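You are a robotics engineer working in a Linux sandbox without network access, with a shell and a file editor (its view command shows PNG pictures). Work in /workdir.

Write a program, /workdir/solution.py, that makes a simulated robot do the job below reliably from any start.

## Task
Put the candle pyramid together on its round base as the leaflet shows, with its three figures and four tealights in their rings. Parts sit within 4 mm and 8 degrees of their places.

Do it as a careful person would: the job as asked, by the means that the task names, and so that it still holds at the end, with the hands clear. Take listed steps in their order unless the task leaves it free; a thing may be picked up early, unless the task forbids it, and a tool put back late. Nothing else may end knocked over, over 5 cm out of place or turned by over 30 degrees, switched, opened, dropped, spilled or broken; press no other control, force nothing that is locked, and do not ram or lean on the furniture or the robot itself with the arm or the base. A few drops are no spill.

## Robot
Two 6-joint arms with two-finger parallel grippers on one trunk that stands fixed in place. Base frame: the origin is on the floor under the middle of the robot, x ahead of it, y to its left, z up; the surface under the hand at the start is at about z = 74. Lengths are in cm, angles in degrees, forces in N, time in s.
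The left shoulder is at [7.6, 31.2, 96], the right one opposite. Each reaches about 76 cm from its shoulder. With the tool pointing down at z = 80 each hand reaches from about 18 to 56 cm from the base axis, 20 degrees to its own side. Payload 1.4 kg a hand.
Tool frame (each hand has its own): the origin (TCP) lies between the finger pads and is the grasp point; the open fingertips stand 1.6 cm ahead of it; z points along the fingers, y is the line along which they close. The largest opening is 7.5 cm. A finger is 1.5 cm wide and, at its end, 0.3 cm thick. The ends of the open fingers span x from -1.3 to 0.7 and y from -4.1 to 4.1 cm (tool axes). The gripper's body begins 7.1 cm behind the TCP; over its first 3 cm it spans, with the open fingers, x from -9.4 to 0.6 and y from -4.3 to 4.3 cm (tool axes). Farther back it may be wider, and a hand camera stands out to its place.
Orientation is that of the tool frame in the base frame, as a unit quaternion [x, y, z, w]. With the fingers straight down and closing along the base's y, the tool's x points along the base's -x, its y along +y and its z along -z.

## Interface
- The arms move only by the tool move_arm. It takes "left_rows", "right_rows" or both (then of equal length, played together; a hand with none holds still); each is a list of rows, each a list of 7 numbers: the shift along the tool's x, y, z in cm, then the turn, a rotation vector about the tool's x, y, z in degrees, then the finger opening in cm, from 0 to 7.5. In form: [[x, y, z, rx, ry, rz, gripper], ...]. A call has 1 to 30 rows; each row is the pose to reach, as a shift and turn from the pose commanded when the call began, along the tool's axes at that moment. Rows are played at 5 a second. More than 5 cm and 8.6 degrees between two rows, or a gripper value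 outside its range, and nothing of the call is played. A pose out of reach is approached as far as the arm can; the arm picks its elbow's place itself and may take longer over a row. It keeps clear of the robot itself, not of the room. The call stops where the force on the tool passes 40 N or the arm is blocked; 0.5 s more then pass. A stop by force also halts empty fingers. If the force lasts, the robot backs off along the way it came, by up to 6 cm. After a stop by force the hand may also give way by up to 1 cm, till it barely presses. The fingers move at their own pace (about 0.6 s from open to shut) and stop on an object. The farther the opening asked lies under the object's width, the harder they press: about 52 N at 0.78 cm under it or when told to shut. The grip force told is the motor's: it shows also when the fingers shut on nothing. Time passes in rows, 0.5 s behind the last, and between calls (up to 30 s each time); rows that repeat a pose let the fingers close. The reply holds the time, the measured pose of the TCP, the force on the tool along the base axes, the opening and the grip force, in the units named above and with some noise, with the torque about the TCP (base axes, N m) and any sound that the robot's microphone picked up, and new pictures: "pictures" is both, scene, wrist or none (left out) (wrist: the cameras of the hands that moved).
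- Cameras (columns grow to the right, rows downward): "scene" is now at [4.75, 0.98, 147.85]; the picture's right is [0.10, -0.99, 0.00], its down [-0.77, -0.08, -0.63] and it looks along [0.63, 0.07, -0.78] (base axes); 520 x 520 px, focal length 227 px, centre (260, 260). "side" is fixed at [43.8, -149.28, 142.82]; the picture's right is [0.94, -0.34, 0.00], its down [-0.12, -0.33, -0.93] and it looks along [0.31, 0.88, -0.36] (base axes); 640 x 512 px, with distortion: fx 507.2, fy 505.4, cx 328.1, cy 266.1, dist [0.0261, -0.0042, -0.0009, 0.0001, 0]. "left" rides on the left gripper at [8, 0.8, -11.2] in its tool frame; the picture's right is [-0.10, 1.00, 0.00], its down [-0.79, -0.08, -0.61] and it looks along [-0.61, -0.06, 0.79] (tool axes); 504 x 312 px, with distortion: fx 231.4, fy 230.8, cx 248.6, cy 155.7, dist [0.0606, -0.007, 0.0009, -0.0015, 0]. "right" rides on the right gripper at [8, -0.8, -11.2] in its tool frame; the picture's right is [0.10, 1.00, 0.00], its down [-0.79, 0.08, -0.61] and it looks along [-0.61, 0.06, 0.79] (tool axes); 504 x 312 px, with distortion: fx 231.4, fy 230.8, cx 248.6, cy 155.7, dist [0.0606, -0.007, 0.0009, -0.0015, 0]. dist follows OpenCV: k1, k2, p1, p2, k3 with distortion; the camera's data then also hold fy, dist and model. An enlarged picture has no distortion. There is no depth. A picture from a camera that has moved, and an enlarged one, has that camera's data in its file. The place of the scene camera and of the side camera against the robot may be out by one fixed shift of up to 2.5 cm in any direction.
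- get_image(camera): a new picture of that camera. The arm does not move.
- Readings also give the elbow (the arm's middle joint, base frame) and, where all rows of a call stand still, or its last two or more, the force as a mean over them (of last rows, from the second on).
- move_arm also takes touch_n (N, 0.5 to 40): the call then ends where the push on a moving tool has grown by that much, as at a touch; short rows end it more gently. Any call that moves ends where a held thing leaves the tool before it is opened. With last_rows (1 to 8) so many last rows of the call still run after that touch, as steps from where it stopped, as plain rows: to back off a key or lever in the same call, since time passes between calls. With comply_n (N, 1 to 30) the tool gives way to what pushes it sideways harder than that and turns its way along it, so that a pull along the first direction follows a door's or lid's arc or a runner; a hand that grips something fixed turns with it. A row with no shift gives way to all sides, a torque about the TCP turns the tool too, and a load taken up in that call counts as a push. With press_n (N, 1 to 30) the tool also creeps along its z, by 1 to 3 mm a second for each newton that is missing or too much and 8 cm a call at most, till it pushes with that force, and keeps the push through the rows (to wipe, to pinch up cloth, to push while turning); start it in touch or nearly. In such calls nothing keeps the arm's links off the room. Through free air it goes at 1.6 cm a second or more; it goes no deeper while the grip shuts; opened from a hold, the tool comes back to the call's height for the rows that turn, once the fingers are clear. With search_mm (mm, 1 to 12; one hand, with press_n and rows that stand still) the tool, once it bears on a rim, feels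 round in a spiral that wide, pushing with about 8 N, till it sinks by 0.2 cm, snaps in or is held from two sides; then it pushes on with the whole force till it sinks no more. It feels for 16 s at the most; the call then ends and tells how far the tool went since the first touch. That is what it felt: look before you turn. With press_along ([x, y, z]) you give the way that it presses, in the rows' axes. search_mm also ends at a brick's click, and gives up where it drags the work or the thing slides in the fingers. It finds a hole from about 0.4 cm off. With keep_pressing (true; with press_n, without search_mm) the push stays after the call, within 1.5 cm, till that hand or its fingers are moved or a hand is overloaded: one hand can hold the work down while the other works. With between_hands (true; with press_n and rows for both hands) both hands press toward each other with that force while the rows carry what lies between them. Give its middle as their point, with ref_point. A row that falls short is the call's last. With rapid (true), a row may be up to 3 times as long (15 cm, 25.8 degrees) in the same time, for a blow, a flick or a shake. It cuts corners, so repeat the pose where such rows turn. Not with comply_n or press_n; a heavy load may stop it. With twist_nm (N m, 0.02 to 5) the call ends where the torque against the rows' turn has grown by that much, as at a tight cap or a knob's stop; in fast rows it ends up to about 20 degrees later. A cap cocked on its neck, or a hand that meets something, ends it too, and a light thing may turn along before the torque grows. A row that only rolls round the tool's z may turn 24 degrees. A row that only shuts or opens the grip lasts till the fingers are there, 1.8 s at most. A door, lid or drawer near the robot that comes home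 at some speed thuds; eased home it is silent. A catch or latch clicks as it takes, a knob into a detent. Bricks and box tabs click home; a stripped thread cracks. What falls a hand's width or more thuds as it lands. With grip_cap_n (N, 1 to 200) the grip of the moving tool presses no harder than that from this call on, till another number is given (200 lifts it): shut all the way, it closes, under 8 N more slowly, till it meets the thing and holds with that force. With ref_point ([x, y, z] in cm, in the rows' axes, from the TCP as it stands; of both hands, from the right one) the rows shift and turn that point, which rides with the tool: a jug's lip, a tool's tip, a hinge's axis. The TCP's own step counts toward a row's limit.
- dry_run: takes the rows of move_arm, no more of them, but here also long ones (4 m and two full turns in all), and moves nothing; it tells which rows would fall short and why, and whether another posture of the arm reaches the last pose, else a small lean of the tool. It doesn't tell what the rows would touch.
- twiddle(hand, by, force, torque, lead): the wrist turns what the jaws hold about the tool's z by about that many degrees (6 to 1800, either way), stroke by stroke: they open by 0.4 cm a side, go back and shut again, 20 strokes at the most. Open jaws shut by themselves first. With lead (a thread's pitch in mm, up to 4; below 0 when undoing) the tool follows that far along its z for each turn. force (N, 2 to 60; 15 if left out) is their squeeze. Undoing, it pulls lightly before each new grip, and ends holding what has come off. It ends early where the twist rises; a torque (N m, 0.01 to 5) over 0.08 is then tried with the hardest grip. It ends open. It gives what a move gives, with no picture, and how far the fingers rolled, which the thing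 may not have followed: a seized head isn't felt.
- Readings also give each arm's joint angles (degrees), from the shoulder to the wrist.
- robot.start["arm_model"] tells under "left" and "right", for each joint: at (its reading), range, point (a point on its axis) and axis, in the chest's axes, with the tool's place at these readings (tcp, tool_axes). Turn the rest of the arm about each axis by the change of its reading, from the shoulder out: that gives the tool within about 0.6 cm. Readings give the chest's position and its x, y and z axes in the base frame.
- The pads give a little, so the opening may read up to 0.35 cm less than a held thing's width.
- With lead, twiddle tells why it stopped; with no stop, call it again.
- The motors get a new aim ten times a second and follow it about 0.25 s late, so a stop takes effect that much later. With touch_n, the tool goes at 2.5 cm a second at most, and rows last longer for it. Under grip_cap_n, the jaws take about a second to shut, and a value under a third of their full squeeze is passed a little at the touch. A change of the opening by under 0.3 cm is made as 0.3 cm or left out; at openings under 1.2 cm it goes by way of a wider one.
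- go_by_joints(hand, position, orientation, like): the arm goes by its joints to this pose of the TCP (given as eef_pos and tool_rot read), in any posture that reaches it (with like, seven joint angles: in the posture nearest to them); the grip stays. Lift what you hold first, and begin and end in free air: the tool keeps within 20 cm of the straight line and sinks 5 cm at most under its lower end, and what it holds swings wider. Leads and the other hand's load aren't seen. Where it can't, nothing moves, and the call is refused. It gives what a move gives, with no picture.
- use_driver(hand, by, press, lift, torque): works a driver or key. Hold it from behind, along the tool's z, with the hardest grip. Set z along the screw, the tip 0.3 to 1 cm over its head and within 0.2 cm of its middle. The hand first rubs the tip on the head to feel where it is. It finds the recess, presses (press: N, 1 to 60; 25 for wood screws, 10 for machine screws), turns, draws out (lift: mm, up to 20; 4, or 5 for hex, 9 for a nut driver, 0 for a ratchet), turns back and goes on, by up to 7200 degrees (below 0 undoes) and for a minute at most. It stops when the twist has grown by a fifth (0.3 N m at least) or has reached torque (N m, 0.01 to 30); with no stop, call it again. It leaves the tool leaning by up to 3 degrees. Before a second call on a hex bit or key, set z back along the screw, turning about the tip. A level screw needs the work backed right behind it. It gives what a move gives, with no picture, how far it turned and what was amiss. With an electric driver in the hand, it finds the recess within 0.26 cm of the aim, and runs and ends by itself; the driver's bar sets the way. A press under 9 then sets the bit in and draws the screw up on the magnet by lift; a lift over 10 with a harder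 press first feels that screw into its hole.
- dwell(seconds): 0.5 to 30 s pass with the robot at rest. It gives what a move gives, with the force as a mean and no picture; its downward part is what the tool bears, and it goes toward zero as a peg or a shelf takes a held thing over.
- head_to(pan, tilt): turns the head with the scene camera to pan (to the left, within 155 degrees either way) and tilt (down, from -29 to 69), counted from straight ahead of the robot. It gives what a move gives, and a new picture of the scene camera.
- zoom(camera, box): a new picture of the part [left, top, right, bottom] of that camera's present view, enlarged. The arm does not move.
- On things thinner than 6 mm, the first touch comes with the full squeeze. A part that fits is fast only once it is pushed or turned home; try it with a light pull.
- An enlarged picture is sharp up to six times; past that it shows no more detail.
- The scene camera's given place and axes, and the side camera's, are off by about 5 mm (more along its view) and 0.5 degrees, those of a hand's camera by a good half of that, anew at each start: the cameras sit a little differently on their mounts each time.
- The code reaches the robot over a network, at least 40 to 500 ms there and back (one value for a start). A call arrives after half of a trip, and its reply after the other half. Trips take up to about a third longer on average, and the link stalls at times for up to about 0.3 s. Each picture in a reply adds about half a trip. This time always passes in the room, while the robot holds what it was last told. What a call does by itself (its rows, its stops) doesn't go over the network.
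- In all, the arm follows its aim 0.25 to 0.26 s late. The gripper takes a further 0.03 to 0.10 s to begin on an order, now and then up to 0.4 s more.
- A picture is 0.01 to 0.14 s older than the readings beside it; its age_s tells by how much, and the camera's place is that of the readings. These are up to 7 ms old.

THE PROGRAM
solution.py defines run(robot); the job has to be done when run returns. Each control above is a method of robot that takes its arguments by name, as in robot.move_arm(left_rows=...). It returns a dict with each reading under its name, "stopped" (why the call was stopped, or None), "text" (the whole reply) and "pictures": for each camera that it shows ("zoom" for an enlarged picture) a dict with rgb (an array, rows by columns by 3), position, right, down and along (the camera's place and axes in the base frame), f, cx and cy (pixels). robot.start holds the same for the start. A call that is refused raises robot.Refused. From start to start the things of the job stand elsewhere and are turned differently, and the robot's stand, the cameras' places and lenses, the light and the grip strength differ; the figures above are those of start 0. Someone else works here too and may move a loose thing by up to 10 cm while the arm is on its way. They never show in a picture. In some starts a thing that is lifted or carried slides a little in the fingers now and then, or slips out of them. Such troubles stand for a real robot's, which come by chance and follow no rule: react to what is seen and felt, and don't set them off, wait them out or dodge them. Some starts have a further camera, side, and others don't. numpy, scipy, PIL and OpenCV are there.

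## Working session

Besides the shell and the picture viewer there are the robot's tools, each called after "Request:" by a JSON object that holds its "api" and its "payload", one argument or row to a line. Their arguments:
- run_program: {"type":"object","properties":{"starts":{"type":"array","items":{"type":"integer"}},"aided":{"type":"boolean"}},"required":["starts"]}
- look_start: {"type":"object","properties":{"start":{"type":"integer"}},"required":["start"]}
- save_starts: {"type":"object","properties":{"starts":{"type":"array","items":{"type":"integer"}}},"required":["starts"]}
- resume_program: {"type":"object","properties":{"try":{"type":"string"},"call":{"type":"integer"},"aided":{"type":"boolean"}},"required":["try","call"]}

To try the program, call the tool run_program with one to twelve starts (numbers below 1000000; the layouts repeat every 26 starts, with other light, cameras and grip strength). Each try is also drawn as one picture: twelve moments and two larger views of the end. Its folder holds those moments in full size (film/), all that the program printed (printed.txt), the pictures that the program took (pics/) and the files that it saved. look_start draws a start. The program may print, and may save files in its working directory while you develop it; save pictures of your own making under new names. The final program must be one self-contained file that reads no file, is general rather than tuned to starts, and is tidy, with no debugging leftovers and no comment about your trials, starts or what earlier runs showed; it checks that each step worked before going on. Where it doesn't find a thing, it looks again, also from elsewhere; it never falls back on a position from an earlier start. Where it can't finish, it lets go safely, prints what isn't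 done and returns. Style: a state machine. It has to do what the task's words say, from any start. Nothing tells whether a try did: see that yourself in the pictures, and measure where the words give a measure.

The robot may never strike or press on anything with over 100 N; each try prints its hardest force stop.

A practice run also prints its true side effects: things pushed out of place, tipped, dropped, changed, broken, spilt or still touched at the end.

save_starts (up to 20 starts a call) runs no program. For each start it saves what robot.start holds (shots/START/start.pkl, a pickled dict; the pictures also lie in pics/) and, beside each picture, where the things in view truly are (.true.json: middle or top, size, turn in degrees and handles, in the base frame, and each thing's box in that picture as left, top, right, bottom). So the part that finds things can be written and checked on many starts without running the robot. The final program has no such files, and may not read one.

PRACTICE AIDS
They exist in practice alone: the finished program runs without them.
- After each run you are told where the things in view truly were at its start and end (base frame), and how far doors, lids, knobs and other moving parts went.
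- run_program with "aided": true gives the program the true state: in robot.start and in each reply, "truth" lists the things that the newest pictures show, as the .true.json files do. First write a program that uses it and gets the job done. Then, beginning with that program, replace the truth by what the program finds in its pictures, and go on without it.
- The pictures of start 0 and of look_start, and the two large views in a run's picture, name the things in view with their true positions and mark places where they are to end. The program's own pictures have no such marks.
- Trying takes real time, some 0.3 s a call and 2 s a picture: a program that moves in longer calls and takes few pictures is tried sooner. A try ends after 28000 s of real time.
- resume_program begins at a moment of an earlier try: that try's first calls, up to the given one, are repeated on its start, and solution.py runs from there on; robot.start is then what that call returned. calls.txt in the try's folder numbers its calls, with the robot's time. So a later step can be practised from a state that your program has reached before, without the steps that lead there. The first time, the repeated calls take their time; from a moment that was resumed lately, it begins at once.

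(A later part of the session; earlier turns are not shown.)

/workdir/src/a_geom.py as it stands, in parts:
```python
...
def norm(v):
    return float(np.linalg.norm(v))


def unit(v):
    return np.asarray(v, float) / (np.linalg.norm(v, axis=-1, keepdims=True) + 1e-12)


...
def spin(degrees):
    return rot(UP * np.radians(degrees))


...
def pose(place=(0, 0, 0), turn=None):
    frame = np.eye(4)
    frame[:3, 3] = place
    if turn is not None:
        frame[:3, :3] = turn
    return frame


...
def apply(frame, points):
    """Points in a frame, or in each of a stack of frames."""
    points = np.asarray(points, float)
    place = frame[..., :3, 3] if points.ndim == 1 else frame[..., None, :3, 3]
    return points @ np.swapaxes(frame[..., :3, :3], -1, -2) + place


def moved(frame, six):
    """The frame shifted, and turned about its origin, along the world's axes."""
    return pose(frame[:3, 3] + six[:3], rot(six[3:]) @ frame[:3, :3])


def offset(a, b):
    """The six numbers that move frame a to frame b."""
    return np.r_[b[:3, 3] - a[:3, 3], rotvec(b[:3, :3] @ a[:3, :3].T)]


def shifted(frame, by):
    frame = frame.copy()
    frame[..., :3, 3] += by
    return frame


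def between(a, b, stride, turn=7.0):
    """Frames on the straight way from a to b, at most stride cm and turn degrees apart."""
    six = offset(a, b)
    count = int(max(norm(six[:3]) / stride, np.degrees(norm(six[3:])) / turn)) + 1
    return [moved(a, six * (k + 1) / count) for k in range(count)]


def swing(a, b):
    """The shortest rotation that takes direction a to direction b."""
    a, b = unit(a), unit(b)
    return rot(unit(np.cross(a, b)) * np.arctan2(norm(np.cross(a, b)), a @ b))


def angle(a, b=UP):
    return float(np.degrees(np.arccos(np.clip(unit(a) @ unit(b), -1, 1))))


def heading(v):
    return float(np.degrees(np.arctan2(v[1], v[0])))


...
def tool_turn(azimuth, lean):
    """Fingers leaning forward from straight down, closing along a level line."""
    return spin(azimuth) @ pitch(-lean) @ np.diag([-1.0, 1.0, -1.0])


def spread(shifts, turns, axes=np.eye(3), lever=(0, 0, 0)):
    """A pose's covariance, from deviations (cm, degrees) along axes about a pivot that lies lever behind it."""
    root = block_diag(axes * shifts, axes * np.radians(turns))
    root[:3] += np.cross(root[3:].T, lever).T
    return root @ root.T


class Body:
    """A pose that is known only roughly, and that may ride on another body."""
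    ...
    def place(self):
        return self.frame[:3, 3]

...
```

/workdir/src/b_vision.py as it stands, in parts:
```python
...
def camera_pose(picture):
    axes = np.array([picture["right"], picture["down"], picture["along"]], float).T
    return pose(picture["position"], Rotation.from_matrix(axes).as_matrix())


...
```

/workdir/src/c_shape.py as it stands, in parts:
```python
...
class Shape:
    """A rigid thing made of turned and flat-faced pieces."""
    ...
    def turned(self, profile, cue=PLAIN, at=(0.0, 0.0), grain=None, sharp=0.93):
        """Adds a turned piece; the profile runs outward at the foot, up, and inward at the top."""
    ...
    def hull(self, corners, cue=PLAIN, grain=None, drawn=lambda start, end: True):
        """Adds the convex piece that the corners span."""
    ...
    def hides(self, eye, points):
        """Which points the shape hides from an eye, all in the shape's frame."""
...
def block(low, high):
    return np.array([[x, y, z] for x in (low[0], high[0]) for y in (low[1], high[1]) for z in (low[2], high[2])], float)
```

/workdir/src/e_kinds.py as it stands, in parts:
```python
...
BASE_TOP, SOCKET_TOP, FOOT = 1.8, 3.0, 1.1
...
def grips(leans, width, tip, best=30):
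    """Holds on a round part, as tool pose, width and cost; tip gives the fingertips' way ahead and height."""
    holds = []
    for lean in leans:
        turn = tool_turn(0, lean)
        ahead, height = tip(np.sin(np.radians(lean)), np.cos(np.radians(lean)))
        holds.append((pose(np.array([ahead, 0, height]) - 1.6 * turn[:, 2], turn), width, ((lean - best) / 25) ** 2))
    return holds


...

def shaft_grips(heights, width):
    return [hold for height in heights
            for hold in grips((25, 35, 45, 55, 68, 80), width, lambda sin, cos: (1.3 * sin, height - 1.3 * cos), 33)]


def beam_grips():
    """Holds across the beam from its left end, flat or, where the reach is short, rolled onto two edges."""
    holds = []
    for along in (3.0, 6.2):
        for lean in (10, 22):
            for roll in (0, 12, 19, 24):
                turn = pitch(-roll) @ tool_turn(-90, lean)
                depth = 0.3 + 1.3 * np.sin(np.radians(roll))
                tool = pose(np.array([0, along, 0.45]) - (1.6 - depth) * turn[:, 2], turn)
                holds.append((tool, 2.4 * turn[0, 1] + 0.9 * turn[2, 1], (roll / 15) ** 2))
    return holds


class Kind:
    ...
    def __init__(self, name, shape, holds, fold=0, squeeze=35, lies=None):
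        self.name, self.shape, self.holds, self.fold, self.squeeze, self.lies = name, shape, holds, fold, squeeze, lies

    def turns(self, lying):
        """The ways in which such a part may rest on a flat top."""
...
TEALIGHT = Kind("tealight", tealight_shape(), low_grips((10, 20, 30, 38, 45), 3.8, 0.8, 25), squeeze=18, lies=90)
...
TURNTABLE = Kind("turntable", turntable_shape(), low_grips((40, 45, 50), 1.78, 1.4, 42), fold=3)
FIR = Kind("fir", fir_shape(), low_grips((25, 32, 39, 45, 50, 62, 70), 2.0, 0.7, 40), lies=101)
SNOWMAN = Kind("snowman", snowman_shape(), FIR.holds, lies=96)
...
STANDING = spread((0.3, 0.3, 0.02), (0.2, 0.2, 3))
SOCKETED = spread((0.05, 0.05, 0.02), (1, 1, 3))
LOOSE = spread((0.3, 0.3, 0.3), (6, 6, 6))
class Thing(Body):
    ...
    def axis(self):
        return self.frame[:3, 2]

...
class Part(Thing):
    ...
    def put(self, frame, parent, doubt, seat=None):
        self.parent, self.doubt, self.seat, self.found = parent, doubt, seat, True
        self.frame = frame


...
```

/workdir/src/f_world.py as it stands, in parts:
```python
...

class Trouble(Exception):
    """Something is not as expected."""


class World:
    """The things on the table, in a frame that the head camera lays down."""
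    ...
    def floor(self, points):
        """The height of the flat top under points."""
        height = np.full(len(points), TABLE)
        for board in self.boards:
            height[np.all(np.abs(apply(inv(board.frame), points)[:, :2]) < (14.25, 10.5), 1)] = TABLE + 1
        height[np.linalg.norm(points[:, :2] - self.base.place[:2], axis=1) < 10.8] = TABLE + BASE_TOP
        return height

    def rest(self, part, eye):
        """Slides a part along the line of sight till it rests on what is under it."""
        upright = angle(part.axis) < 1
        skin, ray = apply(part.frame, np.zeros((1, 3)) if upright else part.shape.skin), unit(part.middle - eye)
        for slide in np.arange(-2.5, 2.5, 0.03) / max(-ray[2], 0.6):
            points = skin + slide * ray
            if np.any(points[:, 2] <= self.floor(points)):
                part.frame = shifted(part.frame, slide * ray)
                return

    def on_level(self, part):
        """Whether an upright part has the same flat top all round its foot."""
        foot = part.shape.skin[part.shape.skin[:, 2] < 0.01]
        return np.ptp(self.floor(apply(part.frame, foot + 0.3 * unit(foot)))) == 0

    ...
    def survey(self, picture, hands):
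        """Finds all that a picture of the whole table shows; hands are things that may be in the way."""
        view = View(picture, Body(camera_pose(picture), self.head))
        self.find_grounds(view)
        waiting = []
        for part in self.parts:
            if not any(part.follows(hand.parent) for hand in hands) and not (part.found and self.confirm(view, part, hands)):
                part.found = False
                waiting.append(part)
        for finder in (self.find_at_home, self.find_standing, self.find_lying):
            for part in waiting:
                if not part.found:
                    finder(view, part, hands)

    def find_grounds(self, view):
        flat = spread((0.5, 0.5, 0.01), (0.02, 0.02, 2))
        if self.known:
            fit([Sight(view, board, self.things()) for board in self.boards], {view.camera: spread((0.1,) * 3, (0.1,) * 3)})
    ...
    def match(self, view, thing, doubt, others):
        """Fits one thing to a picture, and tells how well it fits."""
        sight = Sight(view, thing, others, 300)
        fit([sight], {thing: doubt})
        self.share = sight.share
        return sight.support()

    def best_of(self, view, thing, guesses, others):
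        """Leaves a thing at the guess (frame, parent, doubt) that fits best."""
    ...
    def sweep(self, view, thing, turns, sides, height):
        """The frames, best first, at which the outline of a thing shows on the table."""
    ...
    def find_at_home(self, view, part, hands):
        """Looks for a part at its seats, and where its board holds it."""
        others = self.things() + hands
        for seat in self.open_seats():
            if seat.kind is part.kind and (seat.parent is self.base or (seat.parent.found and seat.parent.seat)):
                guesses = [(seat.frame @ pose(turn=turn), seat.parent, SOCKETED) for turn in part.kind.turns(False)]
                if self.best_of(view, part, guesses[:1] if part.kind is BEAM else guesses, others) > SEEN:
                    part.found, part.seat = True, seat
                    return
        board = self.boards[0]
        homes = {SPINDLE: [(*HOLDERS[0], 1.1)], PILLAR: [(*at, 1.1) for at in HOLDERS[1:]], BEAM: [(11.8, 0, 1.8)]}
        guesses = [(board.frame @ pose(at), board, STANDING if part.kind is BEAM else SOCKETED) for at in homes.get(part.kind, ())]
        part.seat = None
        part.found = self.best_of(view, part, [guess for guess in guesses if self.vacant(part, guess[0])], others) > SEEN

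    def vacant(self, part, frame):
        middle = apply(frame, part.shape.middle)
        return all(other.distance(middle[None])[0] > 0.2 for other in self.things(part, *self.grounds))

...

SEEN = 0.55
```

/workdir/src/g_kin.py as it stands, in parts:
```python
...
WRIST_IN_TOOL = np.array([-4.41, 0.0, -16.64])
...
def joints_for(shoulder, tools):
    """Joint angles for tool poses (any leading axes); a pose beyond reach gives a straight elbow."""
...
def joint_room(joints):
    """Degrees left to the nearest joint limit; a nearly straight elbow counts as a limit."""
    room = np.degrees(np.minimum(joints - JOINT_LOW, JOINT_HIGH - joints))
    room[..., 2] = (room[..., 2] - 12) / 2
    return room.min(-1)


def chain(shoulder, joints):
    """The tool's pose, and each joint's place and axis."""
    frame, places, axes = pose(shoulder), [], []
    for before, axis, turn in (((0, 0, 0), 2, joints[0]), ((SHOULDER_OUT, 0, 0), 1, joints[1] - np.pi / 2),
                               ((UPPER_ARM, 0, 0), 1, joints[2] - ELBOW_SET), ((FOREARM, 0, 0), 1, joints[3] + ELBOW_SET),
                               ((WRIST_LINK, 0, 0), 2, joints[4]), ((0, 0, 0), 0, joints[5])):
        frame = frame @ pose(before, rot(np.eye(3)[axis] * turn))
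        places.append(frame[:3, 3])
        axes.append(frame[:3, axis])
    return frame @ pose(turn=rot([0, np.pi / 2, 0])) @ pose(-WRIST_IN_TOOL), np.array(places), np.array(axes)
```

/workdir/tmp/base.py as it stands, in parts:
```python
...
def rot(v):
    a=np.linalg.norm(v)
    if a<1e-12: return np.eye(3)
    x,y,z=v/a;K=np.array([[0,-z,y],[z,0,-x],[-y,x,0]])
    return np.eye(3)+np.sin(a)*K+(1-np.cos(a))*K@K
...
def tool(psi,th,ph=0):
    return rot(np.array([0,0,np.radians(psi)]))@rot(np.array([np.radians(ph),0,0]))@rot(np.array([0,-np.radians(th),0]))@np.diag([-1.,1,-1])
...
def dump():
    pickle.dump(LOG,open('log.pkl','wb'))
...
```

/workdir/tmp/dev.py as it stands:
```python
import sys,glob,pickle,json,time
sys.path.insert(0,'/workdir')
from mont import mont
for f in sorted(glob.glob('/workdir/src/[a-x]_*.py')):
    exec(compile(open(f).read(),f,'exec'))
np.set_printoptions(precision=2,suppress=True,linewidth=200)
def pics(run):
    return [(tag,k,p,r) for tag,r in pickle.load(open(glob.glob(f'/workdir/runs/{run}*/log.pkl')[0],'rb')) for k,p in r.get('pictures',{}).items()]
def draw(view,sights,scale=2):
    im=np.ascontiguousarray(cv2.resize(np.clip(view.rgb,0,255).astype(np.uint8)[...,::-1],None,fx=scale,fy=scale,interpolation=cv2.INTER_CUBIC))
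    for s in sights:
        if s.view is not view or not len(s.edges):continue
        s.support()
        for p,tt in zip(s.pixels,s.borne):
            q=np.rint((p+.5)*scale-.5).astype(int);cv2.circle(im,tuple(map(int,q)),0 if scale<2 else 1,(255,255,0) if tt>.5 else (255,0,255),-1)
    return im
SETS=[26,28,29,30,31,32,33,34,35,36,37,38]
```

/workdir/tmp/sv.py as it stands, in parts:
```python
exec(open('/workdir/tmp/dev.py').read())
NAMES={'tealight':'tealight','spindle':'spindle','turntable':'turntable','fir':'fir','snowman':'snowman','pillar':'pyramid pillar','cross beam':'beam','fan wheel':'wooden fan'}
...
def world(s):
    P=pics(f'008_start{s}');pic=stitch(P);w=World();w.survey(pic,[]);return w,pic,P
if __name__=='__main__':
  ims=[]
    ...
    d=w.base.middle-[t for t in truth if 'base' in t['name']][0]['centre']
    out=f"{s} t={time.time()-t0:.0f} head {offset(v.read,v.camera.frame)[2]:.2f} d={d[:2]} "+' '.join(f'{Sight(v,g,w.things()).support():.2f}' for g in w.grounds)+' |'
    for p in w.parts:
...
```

View /workdir/tmp/a.png

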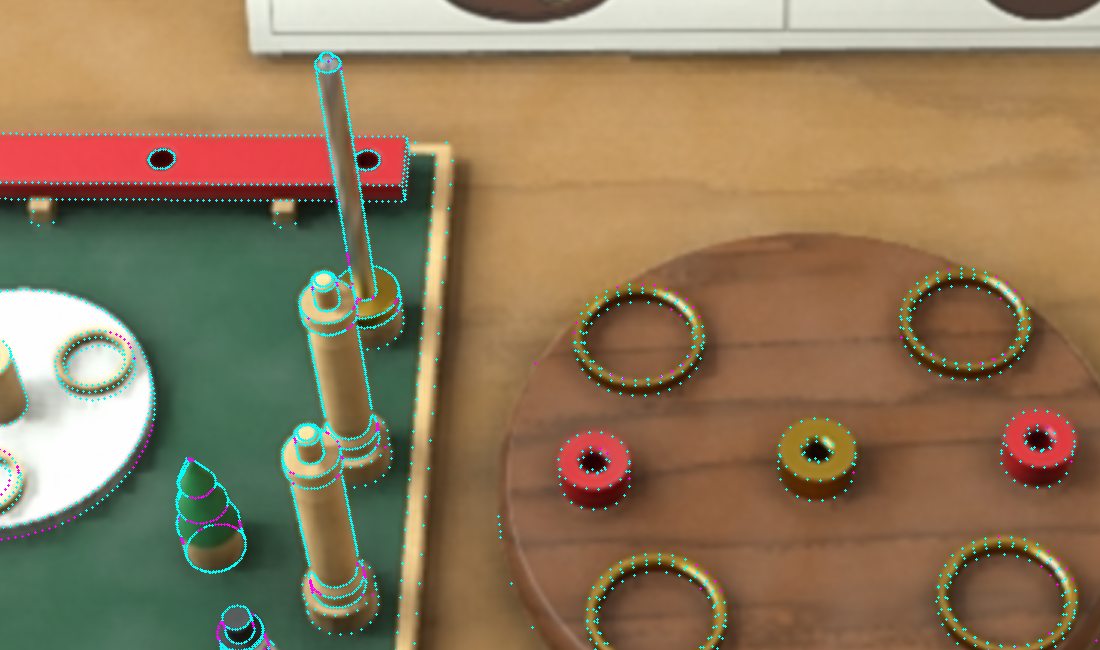

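```bash
cd /workdir && python3 - <<'E'
s=open('src/f_world.py').read()
a=s.index('    def vacant(self');
s=s[:a]+'''    def vacant(self, view, part, frame):
        """Whether no other part stands at a frame, or shows there and looks the same."""
        middle = apply(frame, part.shape.middle)
        ray = unit(middle - view.camera.place)
        return not any(other.distance(middle[None])[0] < 0.2 or
                       (other.kind is part.kind and norm(np.cross(other.middle - middle, ray)) < 1.2)
                       for other in self.things(part, *self.grounds))

    def resting(self, view, part, middle, turn):
        """A guess at a part that shows at middle and rests, so turned, on the top under it."""
        probe = Thing(part.shape, pose(middle - turn @ part.shape.middle, turn))
        self.rest(probe, view.camera.place)
        if angle(probe.axis) > 1:
            return probe.frame, None, spread((0.4, 0.4, 0.1), (4, 4, 10))
        if part.kind is TEALIGHT and not self.on_level(probe):
            return probe.frame, None, spread((0.4, 0.4, 0.1), (12, 12, 3))
        return probe.frame, None, spread((0.4, 0.4, 0.02), (0.2, 0.2, 6))

    def find_anywhere(self, view, part, hands, lying):
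        guesses = []
        sides = (self.boards[1].place[1] - 26, self.boards[0].place[1] + 26)
        for frame in self.sweep(view, part, part.kind.turns(lying), sides, TABLE + 0.6)[:60]:
            guess = self.resting(view, part, apply(frame, part.shape.middle), frame[:3, :3])
            fresh = all(norm(offset(other[0], guess[0]) * (1, 1, 0, 2, 2, 2)) > 0.8 for other in guesses)
            if fresh and self.vacant(view, part, guess[0]) and len(guesses) < (8 if lying else 4):
                guesses.append(guess)
        if self.best_of(view, part, guesses, self.things() + hands) > SEEN - 0.1:
            part.found = self.find_posture(view, part, hands)

    def find_posture(self, view, part, hands):
        """Tries the ways in which a part may rest about where it shows; standing is the likeliest."""
        others, middle = self.things() + hands, part.middle
        turns = part.kind.turns(False)[:1] if part.kind.lies else []
        support = self.best_of(view, part, [(part.frame, None, part.doubt)] + [self.resting(view, part, middle, t) for t in turns], others)
        if support < 0.85 and part.kind.lies:
            standing = part.frame
            if self.best_of(view, part, [self.resting(view, part, middle, t) for t in part.kind.turns(True)], others) < support + 0.08:
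                part.frame = standing
        if self.match(view, part, 0.1 * STANDING, others) < SEEN:
            return False
        if angle(part.axis) < 7:
            part.frame = pose(part.place, swing(part.axis, UP) @ part.frame[:3, :3])
        self.rest(part, view.camera.place)
        part.put(part.frame, None, STANDING if angle(part.axis) < 1 and self.on_level(part) else LOOSE)
        return True
'''
s=s.replace('''        for finder in (self.find_at_home, self.find_standing, self.find_lying):
            for part in waiting:
                if not part.found:
                    finder(view, part, hands)
''','''        for part in waiting:
            self.find_at_home(view, part, hands)
        for lying in (False, True):
            for part in waiting:
                if not part.found:
                    self.find_anywhere(view, part, hands, lying)
''').replace("if self.vacant(part, guess[0])]","if self.vacant(view, part, guess[0])]")
s=s.replace('''class Trouble(''','''SEEN = 0.55


class Trouble(''')
s=s.replace('''        for slide in np.arange(-2.5, 2.5, 0.03) / max(-ray[2], 0.6):
            points = skin + slide * ray
            if np.any(points[:, 2] <= self.floor(points)):
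                part.frame = shifted(part.frame, slide * ray)
                return
''','''        slides = (skin[:, 2].min() - TABLE - np.arange(BASE_TOP, -0.01, -0.04)) / max(-ray[2], 0.2)
        points = (skin + slides[:, None, None] * ray).reshape(-1, 3)
        touching = np.any((points[:, 2] <= self.floor(points) + 0.01).reshape(len(slides), -1), 1)
        part.frame = shifted(part.frame, slides[np.argmax(touching)] * ray)
''')
open('src/f_world.py','w').write(s)
s=open('src/e_kinds.py').read()
a=s.index('def shaft_grips');b=s.index('def beam_grips')
s=s[:a]+'''def shaft_grips(heights, width):
    """Holds on a shaft: deep ones where it stands, shallow ones for where it lies."""
    return [hold for height in heights for leans, depth in (((25, 35, 45, 55), 1.3), ((68, 85, 110), 0.25 * width))
            for hold in grips(leans, width, lambda sin, cos: (depth * sin, height - 1.3 * cos), 33)]


'''+s[b:]
s=s.replace("((lean - best) / 25) ** 2))","min(((lean - best) / 25) ** 2, 3)))")
s=s.replace("(25, 32, 39, 45, 50, 62, 70)","(25, 32, 39, 45, 50, 56, 62, 85, 110)")
s=s.replace("        self.name, self.shape, self.holds, self.fold, self.squeeze, self.lies = name, shape, holds, fold, squeeze, lies\n",
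"""        self.name, self.shape, self.holds, self.fold, self.squeeze, self.lies = name, shape, holds, fold, squeeze, lies
        self.azimuths = np.array([pose(turn=spin(turn)) for turn in np.arange(0, 360, 180 if fold == 2 else 7.5)])
""")
open('src/e_kinds.py','w').write(s)
E
cat > src/h_arm.py <<'E'


# ---------------------------------------------------------------- an arm with its gripper and camera

def finger_shape(side):
    levels = [(1.58, 0.58, -0.66, 0.26), (-0.8, 0.51, -2.42, 0.75), (-3.8, 0.6, -5.3, 1.9), (-5.5, 0.6, -9.6, 2.55),
              (-7.1, 0.6, -9.6, 2.55)]
    rims = [[(x, side * y, z) for x in (back, front) for y in (0.01, thick)] for z, back, front, thick in levels]
    shape = Shape(0.06).hull(rims[0] + rims[1], DARK, drawn=lambda a, b: max(a[2], b[2]) > 0)
    for near, far in zip(rims[1:], rims[2:]):
        shape.hull(near + far, drawn=lambda a, b: False)
    return shape


def palm_shape():
    shape = Shape(1.0).turned([(0, -21.5), (7.8, -21.5), (7.8, -14), (2.85, -14), (2.85, -9), (0, -9)], at=(-4.4, 0))
    for low, high in (((-9.5, -4.3, -10), (0.6, 4.3, -6.9)), ((-2, -1.2, -12.8), (8, 1.2, -11.8))):
        shape.hull(block(low, high))
    return shape


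def cloud(shape):
    """Points all over a shape's surface, closer together toward the fingertips."""
    grid = np.mgrid[-10:11:1.0, -4:4.1:1.0, -10:2:1.0].reshape(3, -1).T
    points = np.vstack([shape.skin, grid[np.abs(shape.distance(grid) + 0.2) < 0.5]])
    cells = np.where(points[:, 2:] > -1, 0.1, np.where(points[:, 2:] > -7.5, 1.0, 2.0))
    return points[np.unique(np.c_[np.rint(points / cells), cells], axis=0, return_index=True)[1]]


FINGERS, PALM = [finger_shape(side) for side in (-1, 1)], palm_shape()
LENS = block((7.7, -1.9, -13.2), (9.9, 1.9, -11.0))
CLOUDS = [cloud(FINGERS[0]), cloud(FINGERS[1]), np.vstack([cloud(PALM), LENS, LENS * (1, 0, 1)])]
GRIPPER = np.vstack(CLOUDS)
SPREADS = np.concatenate([np.tile((0, side / 2, 0), (len(points), 1)) for side, points in zip((-1, 1, 0), CLOUDS)])

# What sets the true tool apart from the read one: the joints' zeros, a twist of the tool,
# the place and heading of the world's frame, and a rest that changes along the way.
DEGREE = np.radians(1)
WAYWARD = np.r_[[0.15] * 3, [0.4 * DEGREE] * 3] ** 2
ERRORS = np.r_[np.radians([0.5, 0.5, 0.7, 1.2, 1.5, 1.5]), [0.3] * 3, [1.5 * DEGREE] * 3, 1.5, 1.5, 0.4, 0.5 * DEGREE] ** 2


class Arm:
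    def __init__(self, side, reply):
        self.side, self.sign = side, 1 if side == "left" else -1
        self.shoulder = np.array(reply["chest position"]) + (6, 30 * self.sign, 0)
        self.error, self.covariance = np.zeros(22), np.diag(np.r_[ERRORS, WAYWARD])
        self.tool = Body(np.eye(4))
        self.camera = Body(np.eye(4), self.tool)
        self.things = [Thing(shape, parent=self.tool) for shape in (*FINGERS, PALM)]
        self.read = self.aim = self.reading(reply)
        self.opening, self.lag = reply[side + "_finger_gap"], np.zeros(6)
        self.note(reply)

    def reading(self, reply):
        return pose(reply[self.side + "_eef_pos"], Rotation.from_quat(reply[self.side + "_tool_rot"]).as_matrix())

    def note(self, reply):
        """Takes in new readings; what was learnt on the spot fades with the way from it."""
        read = self.reading(reply)
        way = offset(self.read, read)
        keep = np.r_[np.ones(16), np.full(6, np.exp(-norm(way[:3]) / 40 - norm(way[3:]) / 1.2))]
        self.error *= keep
        self.covariance = self.covariance * np.outer(keep, keep) + np.diag(np.r_[np.zeros(16), WAYWARD] * (1 - keep ** 2))
        self.read, self.gap, self.force = read, reply[self.side + "_finger_gap"], reply[self.side + "_grasp_force"]
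        self.tool.local = self.truth(read)
        for finger, side in zip(self.things, (-1, 1)):
            finger.local = pose((0, side * self.gap / 2, 0))

    def motions(self, read):
        """How the tool moves with each joint."""
        places, axes = chain(self.shoulder, joints_for(self.shoulder, read))
        return np.vstack([np.cross(axes, read[:3, 3] - places).T, axes.T])

    def basis(self, read):
        turn, swivel = read[:3, :3], np.r_[np.cross(UP, read[:3, 3] - (50, 0, 0)), UP]
        return np.column_stack([self.motions(read), block_diag(turn, turn), np.eye(6)[:, :3], swivel, np.eye(6)])

    def truth(self, read):
        return moved(read, self.basis(read) @ self.error)

    def reading_for(self, tool):
        read = moved(tool, offset(self.tool.frame, self.read))
        for _ in range(3):
            read = moved(read, offset(self.truth(read), tool))
        return read

    def doubt(self):
        self.covariance[16:, 16:] += np.diag(0.05 * WAYWARD)
        basis = self.basis(self.read)
        return basis @ self.covariance @ basis.T

    def learn(self, left):
        """Takes in where a picture has put the tool, and the doubt that it left."""
        basis = self.basis(self.read)
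        doubt = basis @ self.covariance @ basis.T
        gain = self.covariance @ basis.T @ np.linalg.inv(doubt)
        self.error += gain @ (offset(self.read, self.tool.frame) - basis @ self.error)
        self.covariance -= gain @ (doubt - left) @ gain.T

    def joints(self, tools):
        plain = tools @ inv(moved(np.eye(4), self.error[6:12]))
        return joints_for(self.shoulder + self.error[12:15], plain) - self.error[:6]
E
python3 - <<'E'
s=open('/workdir/src/g_kin.py').read()
s=s.replace('''    """The tool's pose, and each joint's place and axis."""''','''    """Each joint's place and axis."""''').replace("    return frame @ pose(turn=rot([0, np.pi / 2, 0])) @ pose(-WRIST_IN_TOOL), np.array(places), np.array(axes)","    return np.array(places), np.array(axes)")
open('/workdir/src/g_kin.py','w').write(s)
E
cat > src/i_plan.py <<'E'


# ---------------------------------------------------------------- planning

MARGIN = 1.2  # by so much the fingers open beyond a part


def hand_points(tools, gaps):
    points = GRIPPER + np.reshape(gaps, (-1, 1, 1)) * SPREADS
    return apply(tools, points).astype(np.float32)


def clearances(world, points, things, slack=0.0):
    """For sets of points, the least distance to the table, to the leaflet behind the boards and to each thing."""
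    behind = max(board.place[0] for board in world.boards) + 14.7
    gaps = [points[..., 2] - TABLE, behind + 0.4 * (points[..., 2] - TABLE) - points[..., 0]]
    gaps += [thing.distance(points) for thing in things]
    return np.stack([np.min(gap - slack, -1) for gap in gaps], -1)


def stand_costs(world, arm, tools, gaps, things, rises=(0, 2.5)):
    """How hard it is for an arm to stand at each tool pose and rise from it; infinite where it cannot."""
    shape, tools = tools.shape[:-2], tools.reshape(-1, 4, 4)
    gaps = np.broadcast_to(gaps, shape).ravel()
    joints = arm.joints(tools)
    room = np.min([joint_room(arm.joints(shifted(tools, rise * UP))) for rise in (0, 5)], 0)
    costs = np.where(room > 1, (np.maximum(12 - room, 0) / 8) ** 2 + 0.2 * joints[:, 4] ** 2 + 0.1 * joints[:, 5] ** 2, np.inf)
    slack = 0.02 * np.maximum(np.linalg.norm(GRIPPER, axis=1) - 2, 0)
    for rise in rises:
        able = np.isfinite(costs)
        if able.any():
            clear = clearances(world, hand_points(shifted(tools[able], rise * UP), gaps[able]), things, slack)
            costs[able] += np.where(clear.min(1) > 0.02, 2 * np.exp(-np.maximum(clear, 0) / 0.3).sum(1), np.inf)
    return costs.reshape(shape)


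class Options:
    """The ways in which an arm can hold a part that is at a frame, by hold and by turn about the part's axis."""

    def __init__(self, world, arm, part, frame, holds):
        self.arm, self.holds, self.frame = arm, holds, frame
        self.tools = frame @ part.kind.azimuths @ np.array([hold[0] for hold in holds])[:, None]
        widths, costs = np.array([hold[1:] for hold in holds]).T[:, :, None]
        things = world.things(part) + [Thing(part.shape, frame)]
        self.costs = stand_costs(world, arm, self.tools, widths + MARGIN, things) + costs / 2
        self.costs = self.costs.reshape(len(holds), part.kind.fold or len(part.kind.azimuths), -1)
        self.least = self.costs.min(1)

    def best(self, hold, turn):
        """The tool's pose and the part's width for a hold, at the best of the turns that look alike."""
        tools = self.tools[hold].reshape(-1, self.least.shape[1], 4, 4)
        return tools[np.argmin(self.costs[hold, :, turn]), turn], self.holds[hold][1]


def link(here, there):
    """The cheapest way, as cost, options, hold and turn, to bring a part from one frame to another with one hold."""
    best = np.inf, None, 0, 0
    for start, end in zip(here, there):
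        total = start.least + end.least
        if total.min() < best[0]:
            best = total.min(), start, *np.unravel_index(np.argmin(total), total.shape)
    return best


def free_spots(world, part, count):
    """Places on the bare table where a part has room, the handiest for both arms first."""
    grid = np.pad(np.mgrid[30:47:4.0, -28:45:4.0].reshape(2, -1).T, ((0, 0), (0, 1)), constant_values=TABLE + 0.5)
    need = min(part.shape.radius, 8) + 1.5
    room = np.min([thing.distance(grid, need + 1) for thing in world.things(part)], 0)
    spots = []
    for spot in sorted(grid[room > need], key=lambda spot: norm(spot[:2] - (39, world.base.place[1] / 2))):
        if all(norm(spot - other) > 7 for other in spots):
            spots.append(spot)
    return spots[:count]


def stopovers(world, part, lying):
    """Frames at which a part can be set down on the way."""
    frames = []
    for spot in free_spots(world, part, 4 if lying else 8):
        for turn in part.kind.turns(lying)[::2 if lying else 1]:
            frames.append(pose(np.append((spot - turn @ part.shape.middle)[:2], TABLE - (part.shape.skin @ turn[2]).min()), turn))
    return frames


def route(world, arms, part, goal, start=None):
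    """The first leg of the cheapest way to bring a part to a goal: total cost, the leg's link and where it ends."""
    def options(frame):
        return [Options(world, arm, part, frame, part.kind.holds) for arm in arms]

    here, ends = options(start if start is not None else part.frame), options(goal)
    leg = link(here, ends)
    best = leg[0], leg, None
    stops = []
    for lying in (False, True) if angle(part.axis) > 45 else (False,):
        if best[0] < 12:
            break
        for frame in stopovers(world, part, lying):
            there = options(frame)
            onward = min([link(there, ends)[0]] + [link(there, other)[0] + cost + 8 for other, cost in stops])
            if not lying:
                stops.append((there, onward))
            leg = link(here, there)
            if leg[0] + onward + 8 < best[0]:
                best = leg[0] + onward + 8, leg, frame
    return best


def way_to(world, arm, goal, gap, things, load=None):
    """Tool poses that rise, cross over as low as is safe, and come down to the goal."""
    start = arm.tool.frame
    for height in max(start[2, 3], goal[2, 3]) + np.arange(0, 22, 1.5):
        ends = [shifted(frame, (height - frame[2, 3]) * UP) for frame in (start, goal)]
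        across = np.array([ends[0]] + between(*ends, 1.2, 4))
        points = hand_points(across, gap)
        if load is not None:
            points = np.hstack([points, apply(across @ load.local, load.shape.skin).astype(np.float32)])
        clear = clearances(world, points, things)
        if clear[:, 2:].min() > 1.3 and clear[:, 0].min() > 1.3 and joint_room(arm.joints(across)).min() > -3:
            return between(start, ends[0], 1.5) + between(*ends, 2.5) + between(ends[1], goal, 1.5)
    raise Trouble("there is no free way for the %s arm" % arm.side)


def lookout(world, helper, worker_tool, focus, things):
    """Where the idle hand's camera sees a point well from the side, or None."""
    probes = [Thing(shape, worker_tool @ pose((0, side, 0))) for shape, side in zip((*FINGERS, PALM), (-1.5, 1.5, 0))]
    aim = (focus + world.base.place + BASE_TOP * UP) / 2
    aim[:2] = focus[:2]
    tools, costs = [], []
    for azimuth in range(-120, 121, 12):
        for lean in (35, 45, 55):
            for distance in (23, 27, 32):
                turn, sight = tool_turn(azimuth, lean), tool_turn(azimuth, lean + 23)[:, 2]
                eye = aim - distance * sight
                tools.append(pose(eye - turn @ helper.camera.local[:3, 3], turn))
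                costs.append(3 * (sight @ unit(focus - apply(worker_tool, (8, 0, -11)))) ** 2 + distance / 20)
    tools = np.array(tools)
    costs = np.array(costs) + stand_costs(world, helper, tools, 7.5, things, (-2,))
    for k in np.argsort(costs)[:25]:
        eye = apply(tools[k], helper.camera.local[:3, 3])
        spots = focus + np.mgrid[-1:2, -1:2, 0:1].reshape(3, -1).T * 1.2
        hidden = np.any([t.shape.hides(apply(inv(t.frame), eye), apply(inv(t.frame), spots)) for t in things + probes], 0)
        near = min(probe.distance(hand_points(tools[k:k + 1], 7.5), 5).min() for probe in probes)
        costs[k] += 2 * hidden.mean() - 100 if near > 3.5 else np.inf
    return tools[np.argmin(costs)] if costs.min() < 0 else None
E
cat > tmp/mk.py <<'E'
__name__='x'
exec(open('/workdir/tmp/sv.py').read())
for s in map(int,sys.argv[1:]):
    w,pic,P=world(s)
    pickle.dump(([g.frame for g in w.grounds],[(p.frame,p.found) for p in w.parts],w.head.frame),open(f'/workdir/tmp/w{s}.pkl','wb'))
    print(s,[(p.kind.name[:4],round(angle(p.axis))) for p in w.parts if angle(p.axis)>2 or not p.found],flush=True)
E
cat > tmp/pl.py <<'E'
exec(open('/workdir/tmp/dev.py').read())
def load(s):
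    w=World();G,Pp,w.head.frame=pickle.load(open(f'/workdir/tmp/w{s}.pkl','rb'));w.known=True
    for g,f in zip(w.grounds,G):g.frame=f
    for p,(f,k) in zip(w.parts,Pp):p.put(f,None,STANDING if angle(p.axis)<1 else LOOSE)
    return w
st=pickle.load(open('/workdir/shots/3/start.pkl','rb'))
arms=[Arm(h,st) for h in('left','right')]
for a in arms:a.camera.local=inv(a.read)@camera_pose(st['pictures'][a.side])
def desc(T):
    z=T[:3,2];x=T[:3,0];h=heading(np.cross(T[:3,1],UP));return f'{h:.0f}/{np.degrees(np.arctan2(z@spin(h)[:,0],-z[2])):.0f}'
if __name__=='__main__':
  print(len(GRIPPER))
  for s in map(int,sys.argv[1:]) if sys.argv[1:] else SETS:
    w=load(s);out=f'{s} y0={w.base.place[1]:.0f} ';t0=time.time()
    for seat in w.seats:
        c=[(route(w,arms,p,seat.frame),p) for p in w.parts if p.kind is seat.kind and not p.seat]
        (cost,leg,stop),p=min(c,key=lambda c:c[0][0])
        out+=f'|{seat.kind.name[:3]} {cost:.0f}'
        if leg[1]:
            T,wd=leg[1].best(*leg[2:]);out+=f' {leg[1].arm.side[0]}{desc(T)}'
            if stop is None:
                o=Options(w,leg[1].arm,p,seat.frame,p.kind.holds);T2=o.best(*leg[2:])[0];out+='>'+desc(T2).split('/')[0]
            else: out+='>S'
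        p.put(seat.frame,seat.parent,SOCKETED,seat)
    print(out,f't={time.time()-t0:.0f}',flush=True)
E
export OMP_NUM_THREADS=1; (python3 tmp/mk.py 26 28 29 30 31 32 > tmp/o1 & python3 tmp/mk.py 33 34 35 36 37 38 > tmp/o2; wait; cat tmp/o1 tmp/o2); python3 tmp/pl.py
```

```text
26 []
28 [('teal', 21)]
29 []
30 [('teal', 25)]
31 [('teal', 23)]
32 [('teal', 20)]
33 []
34 [('teal', 30)]
35 []
36 []
37 []
38 [('fir', 100)]
655
26 y0=6 |tea 1 l-45/30>-23|tea 2 r22/30>30|tea 1 r15/30>45|tea 1 r-45/20>37|spi 1 l-8/35>-30|tur 1 l-8/45>-8|fir 2 r53/56>67|fir 2 l75/50>-53|sno 2 l8/39>-0|pil 1 l-8/35>-23|pil 1 l-8/25>-23|cro inf|fan 1 r-19/38>37 t=17
28 y0=12 |tea 1 l-45/20>-15|tea 1 l-53/30>-22|tea 1 l-37/30>-15|tea 2 l-30/47>-30|spi 1 l0/35>-22|tur 1 l-7/45>-7|fir 2 l22/50>53|fir 3 l82/32>-112|sno 2 l-60/45>-15|pil 1 l0/25>-22|pil 1 l0/25>-15|cro inf|fan 1 r8/45>53 t=12
29 y0=-1 |tea 2 l-53/38>-23|tea 1 r15/30>22|tea 1 r0/20>37|tea 2 r-67/20>30|spi 1 l-15/35>-38|tur 1 l-8/45>-8|fir 4 l-82/56>-53|fir 3 l60/50>-53|sno 2 l-7/45>-23|pil 1 l-23/35>-30|pil 1 l-15/25>-30|cro inf|fan 1 r-4/38>37 t=16
30 y0=-5 |tea 1 r-0/30>30|tea 1 r7/20>23|tea 1 r8/20>38|tea 2 r28/44>23|spi 1 l-24/35>-37|tur 1 l-9/45>-7|fir 2 r60/45>83|fir 3 l15/50>-82|sno 2 r53/45>15|pil 1 r44/35>23|pil 1 l-24/25>-30|cro inf|fan 1 r-7/30>38 t=14
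31 y0=8 |tea 1 l-45/30>-15|tea 2 r22/38>30|tea 2 l-53/38>-22|tea 1 r-60/1>38|spi 1 l-3/35>-22|tur 1 l-10/45>-7|fir 2 r53/50>75|fir 2 l23/50>-52|sno 2 l8/39>0|pil 1 l-3/35>-22|pil 1 l-3/25>-15|cro inf|fan 1 r2/45>45 t=15
32 y0=2 |tea 2 l-52/38>-24|tea 2 r7/30>29|tea 1 r15/30>44|tea 1 r-89/1>29|spi 1 l-10/35>-31|tur 1 l-18/45>-16|fir 3 r23/56>66|fir 5 l-38/50>-46|sno 2 l0/39>-1|pil 1 l-17/35>-31|pil 1 l-17/25>-24|cro inf|fan 1 r-8/38>36 t=15
33 y0=-1 |tea 2 l-53/38>-22|tea 1 r7/30>23|tea 1 r-8/20>38|tea 1 r7/20>31|spi 1 l-14/35>-37|tur 1 l-7/45>-7|fir 3 r23/56>68|fir 3 l-60/50>-52|sno 2 l0/45>-22|pil 2 r46/45>23|pil 1 l-14/25>-29|cro inf|fan 1 r-7/38>38 t=10
34 y0=2 |tea 1 l-53/30>-22|tea 1 r7/30>30|tea 1 r15/30>45|tea 3 r-1/39>30|spi 1 l-8/35>-30|tur 1 l-8/45>-7|fir 4 l-37/56>-52|fir 2 l-45/45>-82|sno 2 l8/45>-22|pil 1 l-16/35>-30|pil 1 l-16/25>-22|cro inf|fan 1 r0/38>45 t=11
35 y0=9 |tea 1 l-45/30>-15|tea 2 l-38/38>-22|tea 2 l-53/38>-22|tea 2 r7/30>38|spi 1 l-7/35>-22|tur 1 l-7/45>-7|fir 2 r53/56>68|fir 3 l15/50>-45|sno 2 l0/39>0|pil 1 l-7/35>-22|pil 1 l-7/25>-15|cro inf|fan 2 r1/52>45 t=16
36 y0=4 |tea 1 l-52/30>-22|tea 1 r15/30>30|tea 1 r15/30>45|tea 2 r-75/20>38|spi 1 l-7/35>-30|tur 1 l-7/45>-7|fir 3 l-30/56>38|fir 2 l67/50>-52|sno 2 l8/45>-22|pil 1 l-14/35>-30|pil 1 l-7/25>-22|cro inf|fan 1 r0/38>45 t=14
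37 y0=-0 |tea 2 r0/38>37|tea 1 r8/30>22|tea 1 r15/20>45|tea 1 r15/20>30|spi 1 l-10/35>-38|tur 1 l15/45>-68|fir 2 r53/45>82|fir 2 l-22/50>-53|sno 2 l-7/39>-0|pil 1 l-18/35>-30|pil 1 l-18/25>-30|cro inf|fan 1 r-7/30>37 t=15
38 y0=-4 |tea 2 r7/38>33|tea 1 r-0/30>18|tea 1 r7/20>33|tea 2 r-75/20>26|spi 1 l-16/34>-34|tur 1 l-8/45>-4|fir 4 l-37/56>-49|fir inf|sno 2 l-23/45>-19|pil 1 r44/35>18|pil 1 l-23/35>-34|cro inf|fan 1 r8/38>26 t=18
```

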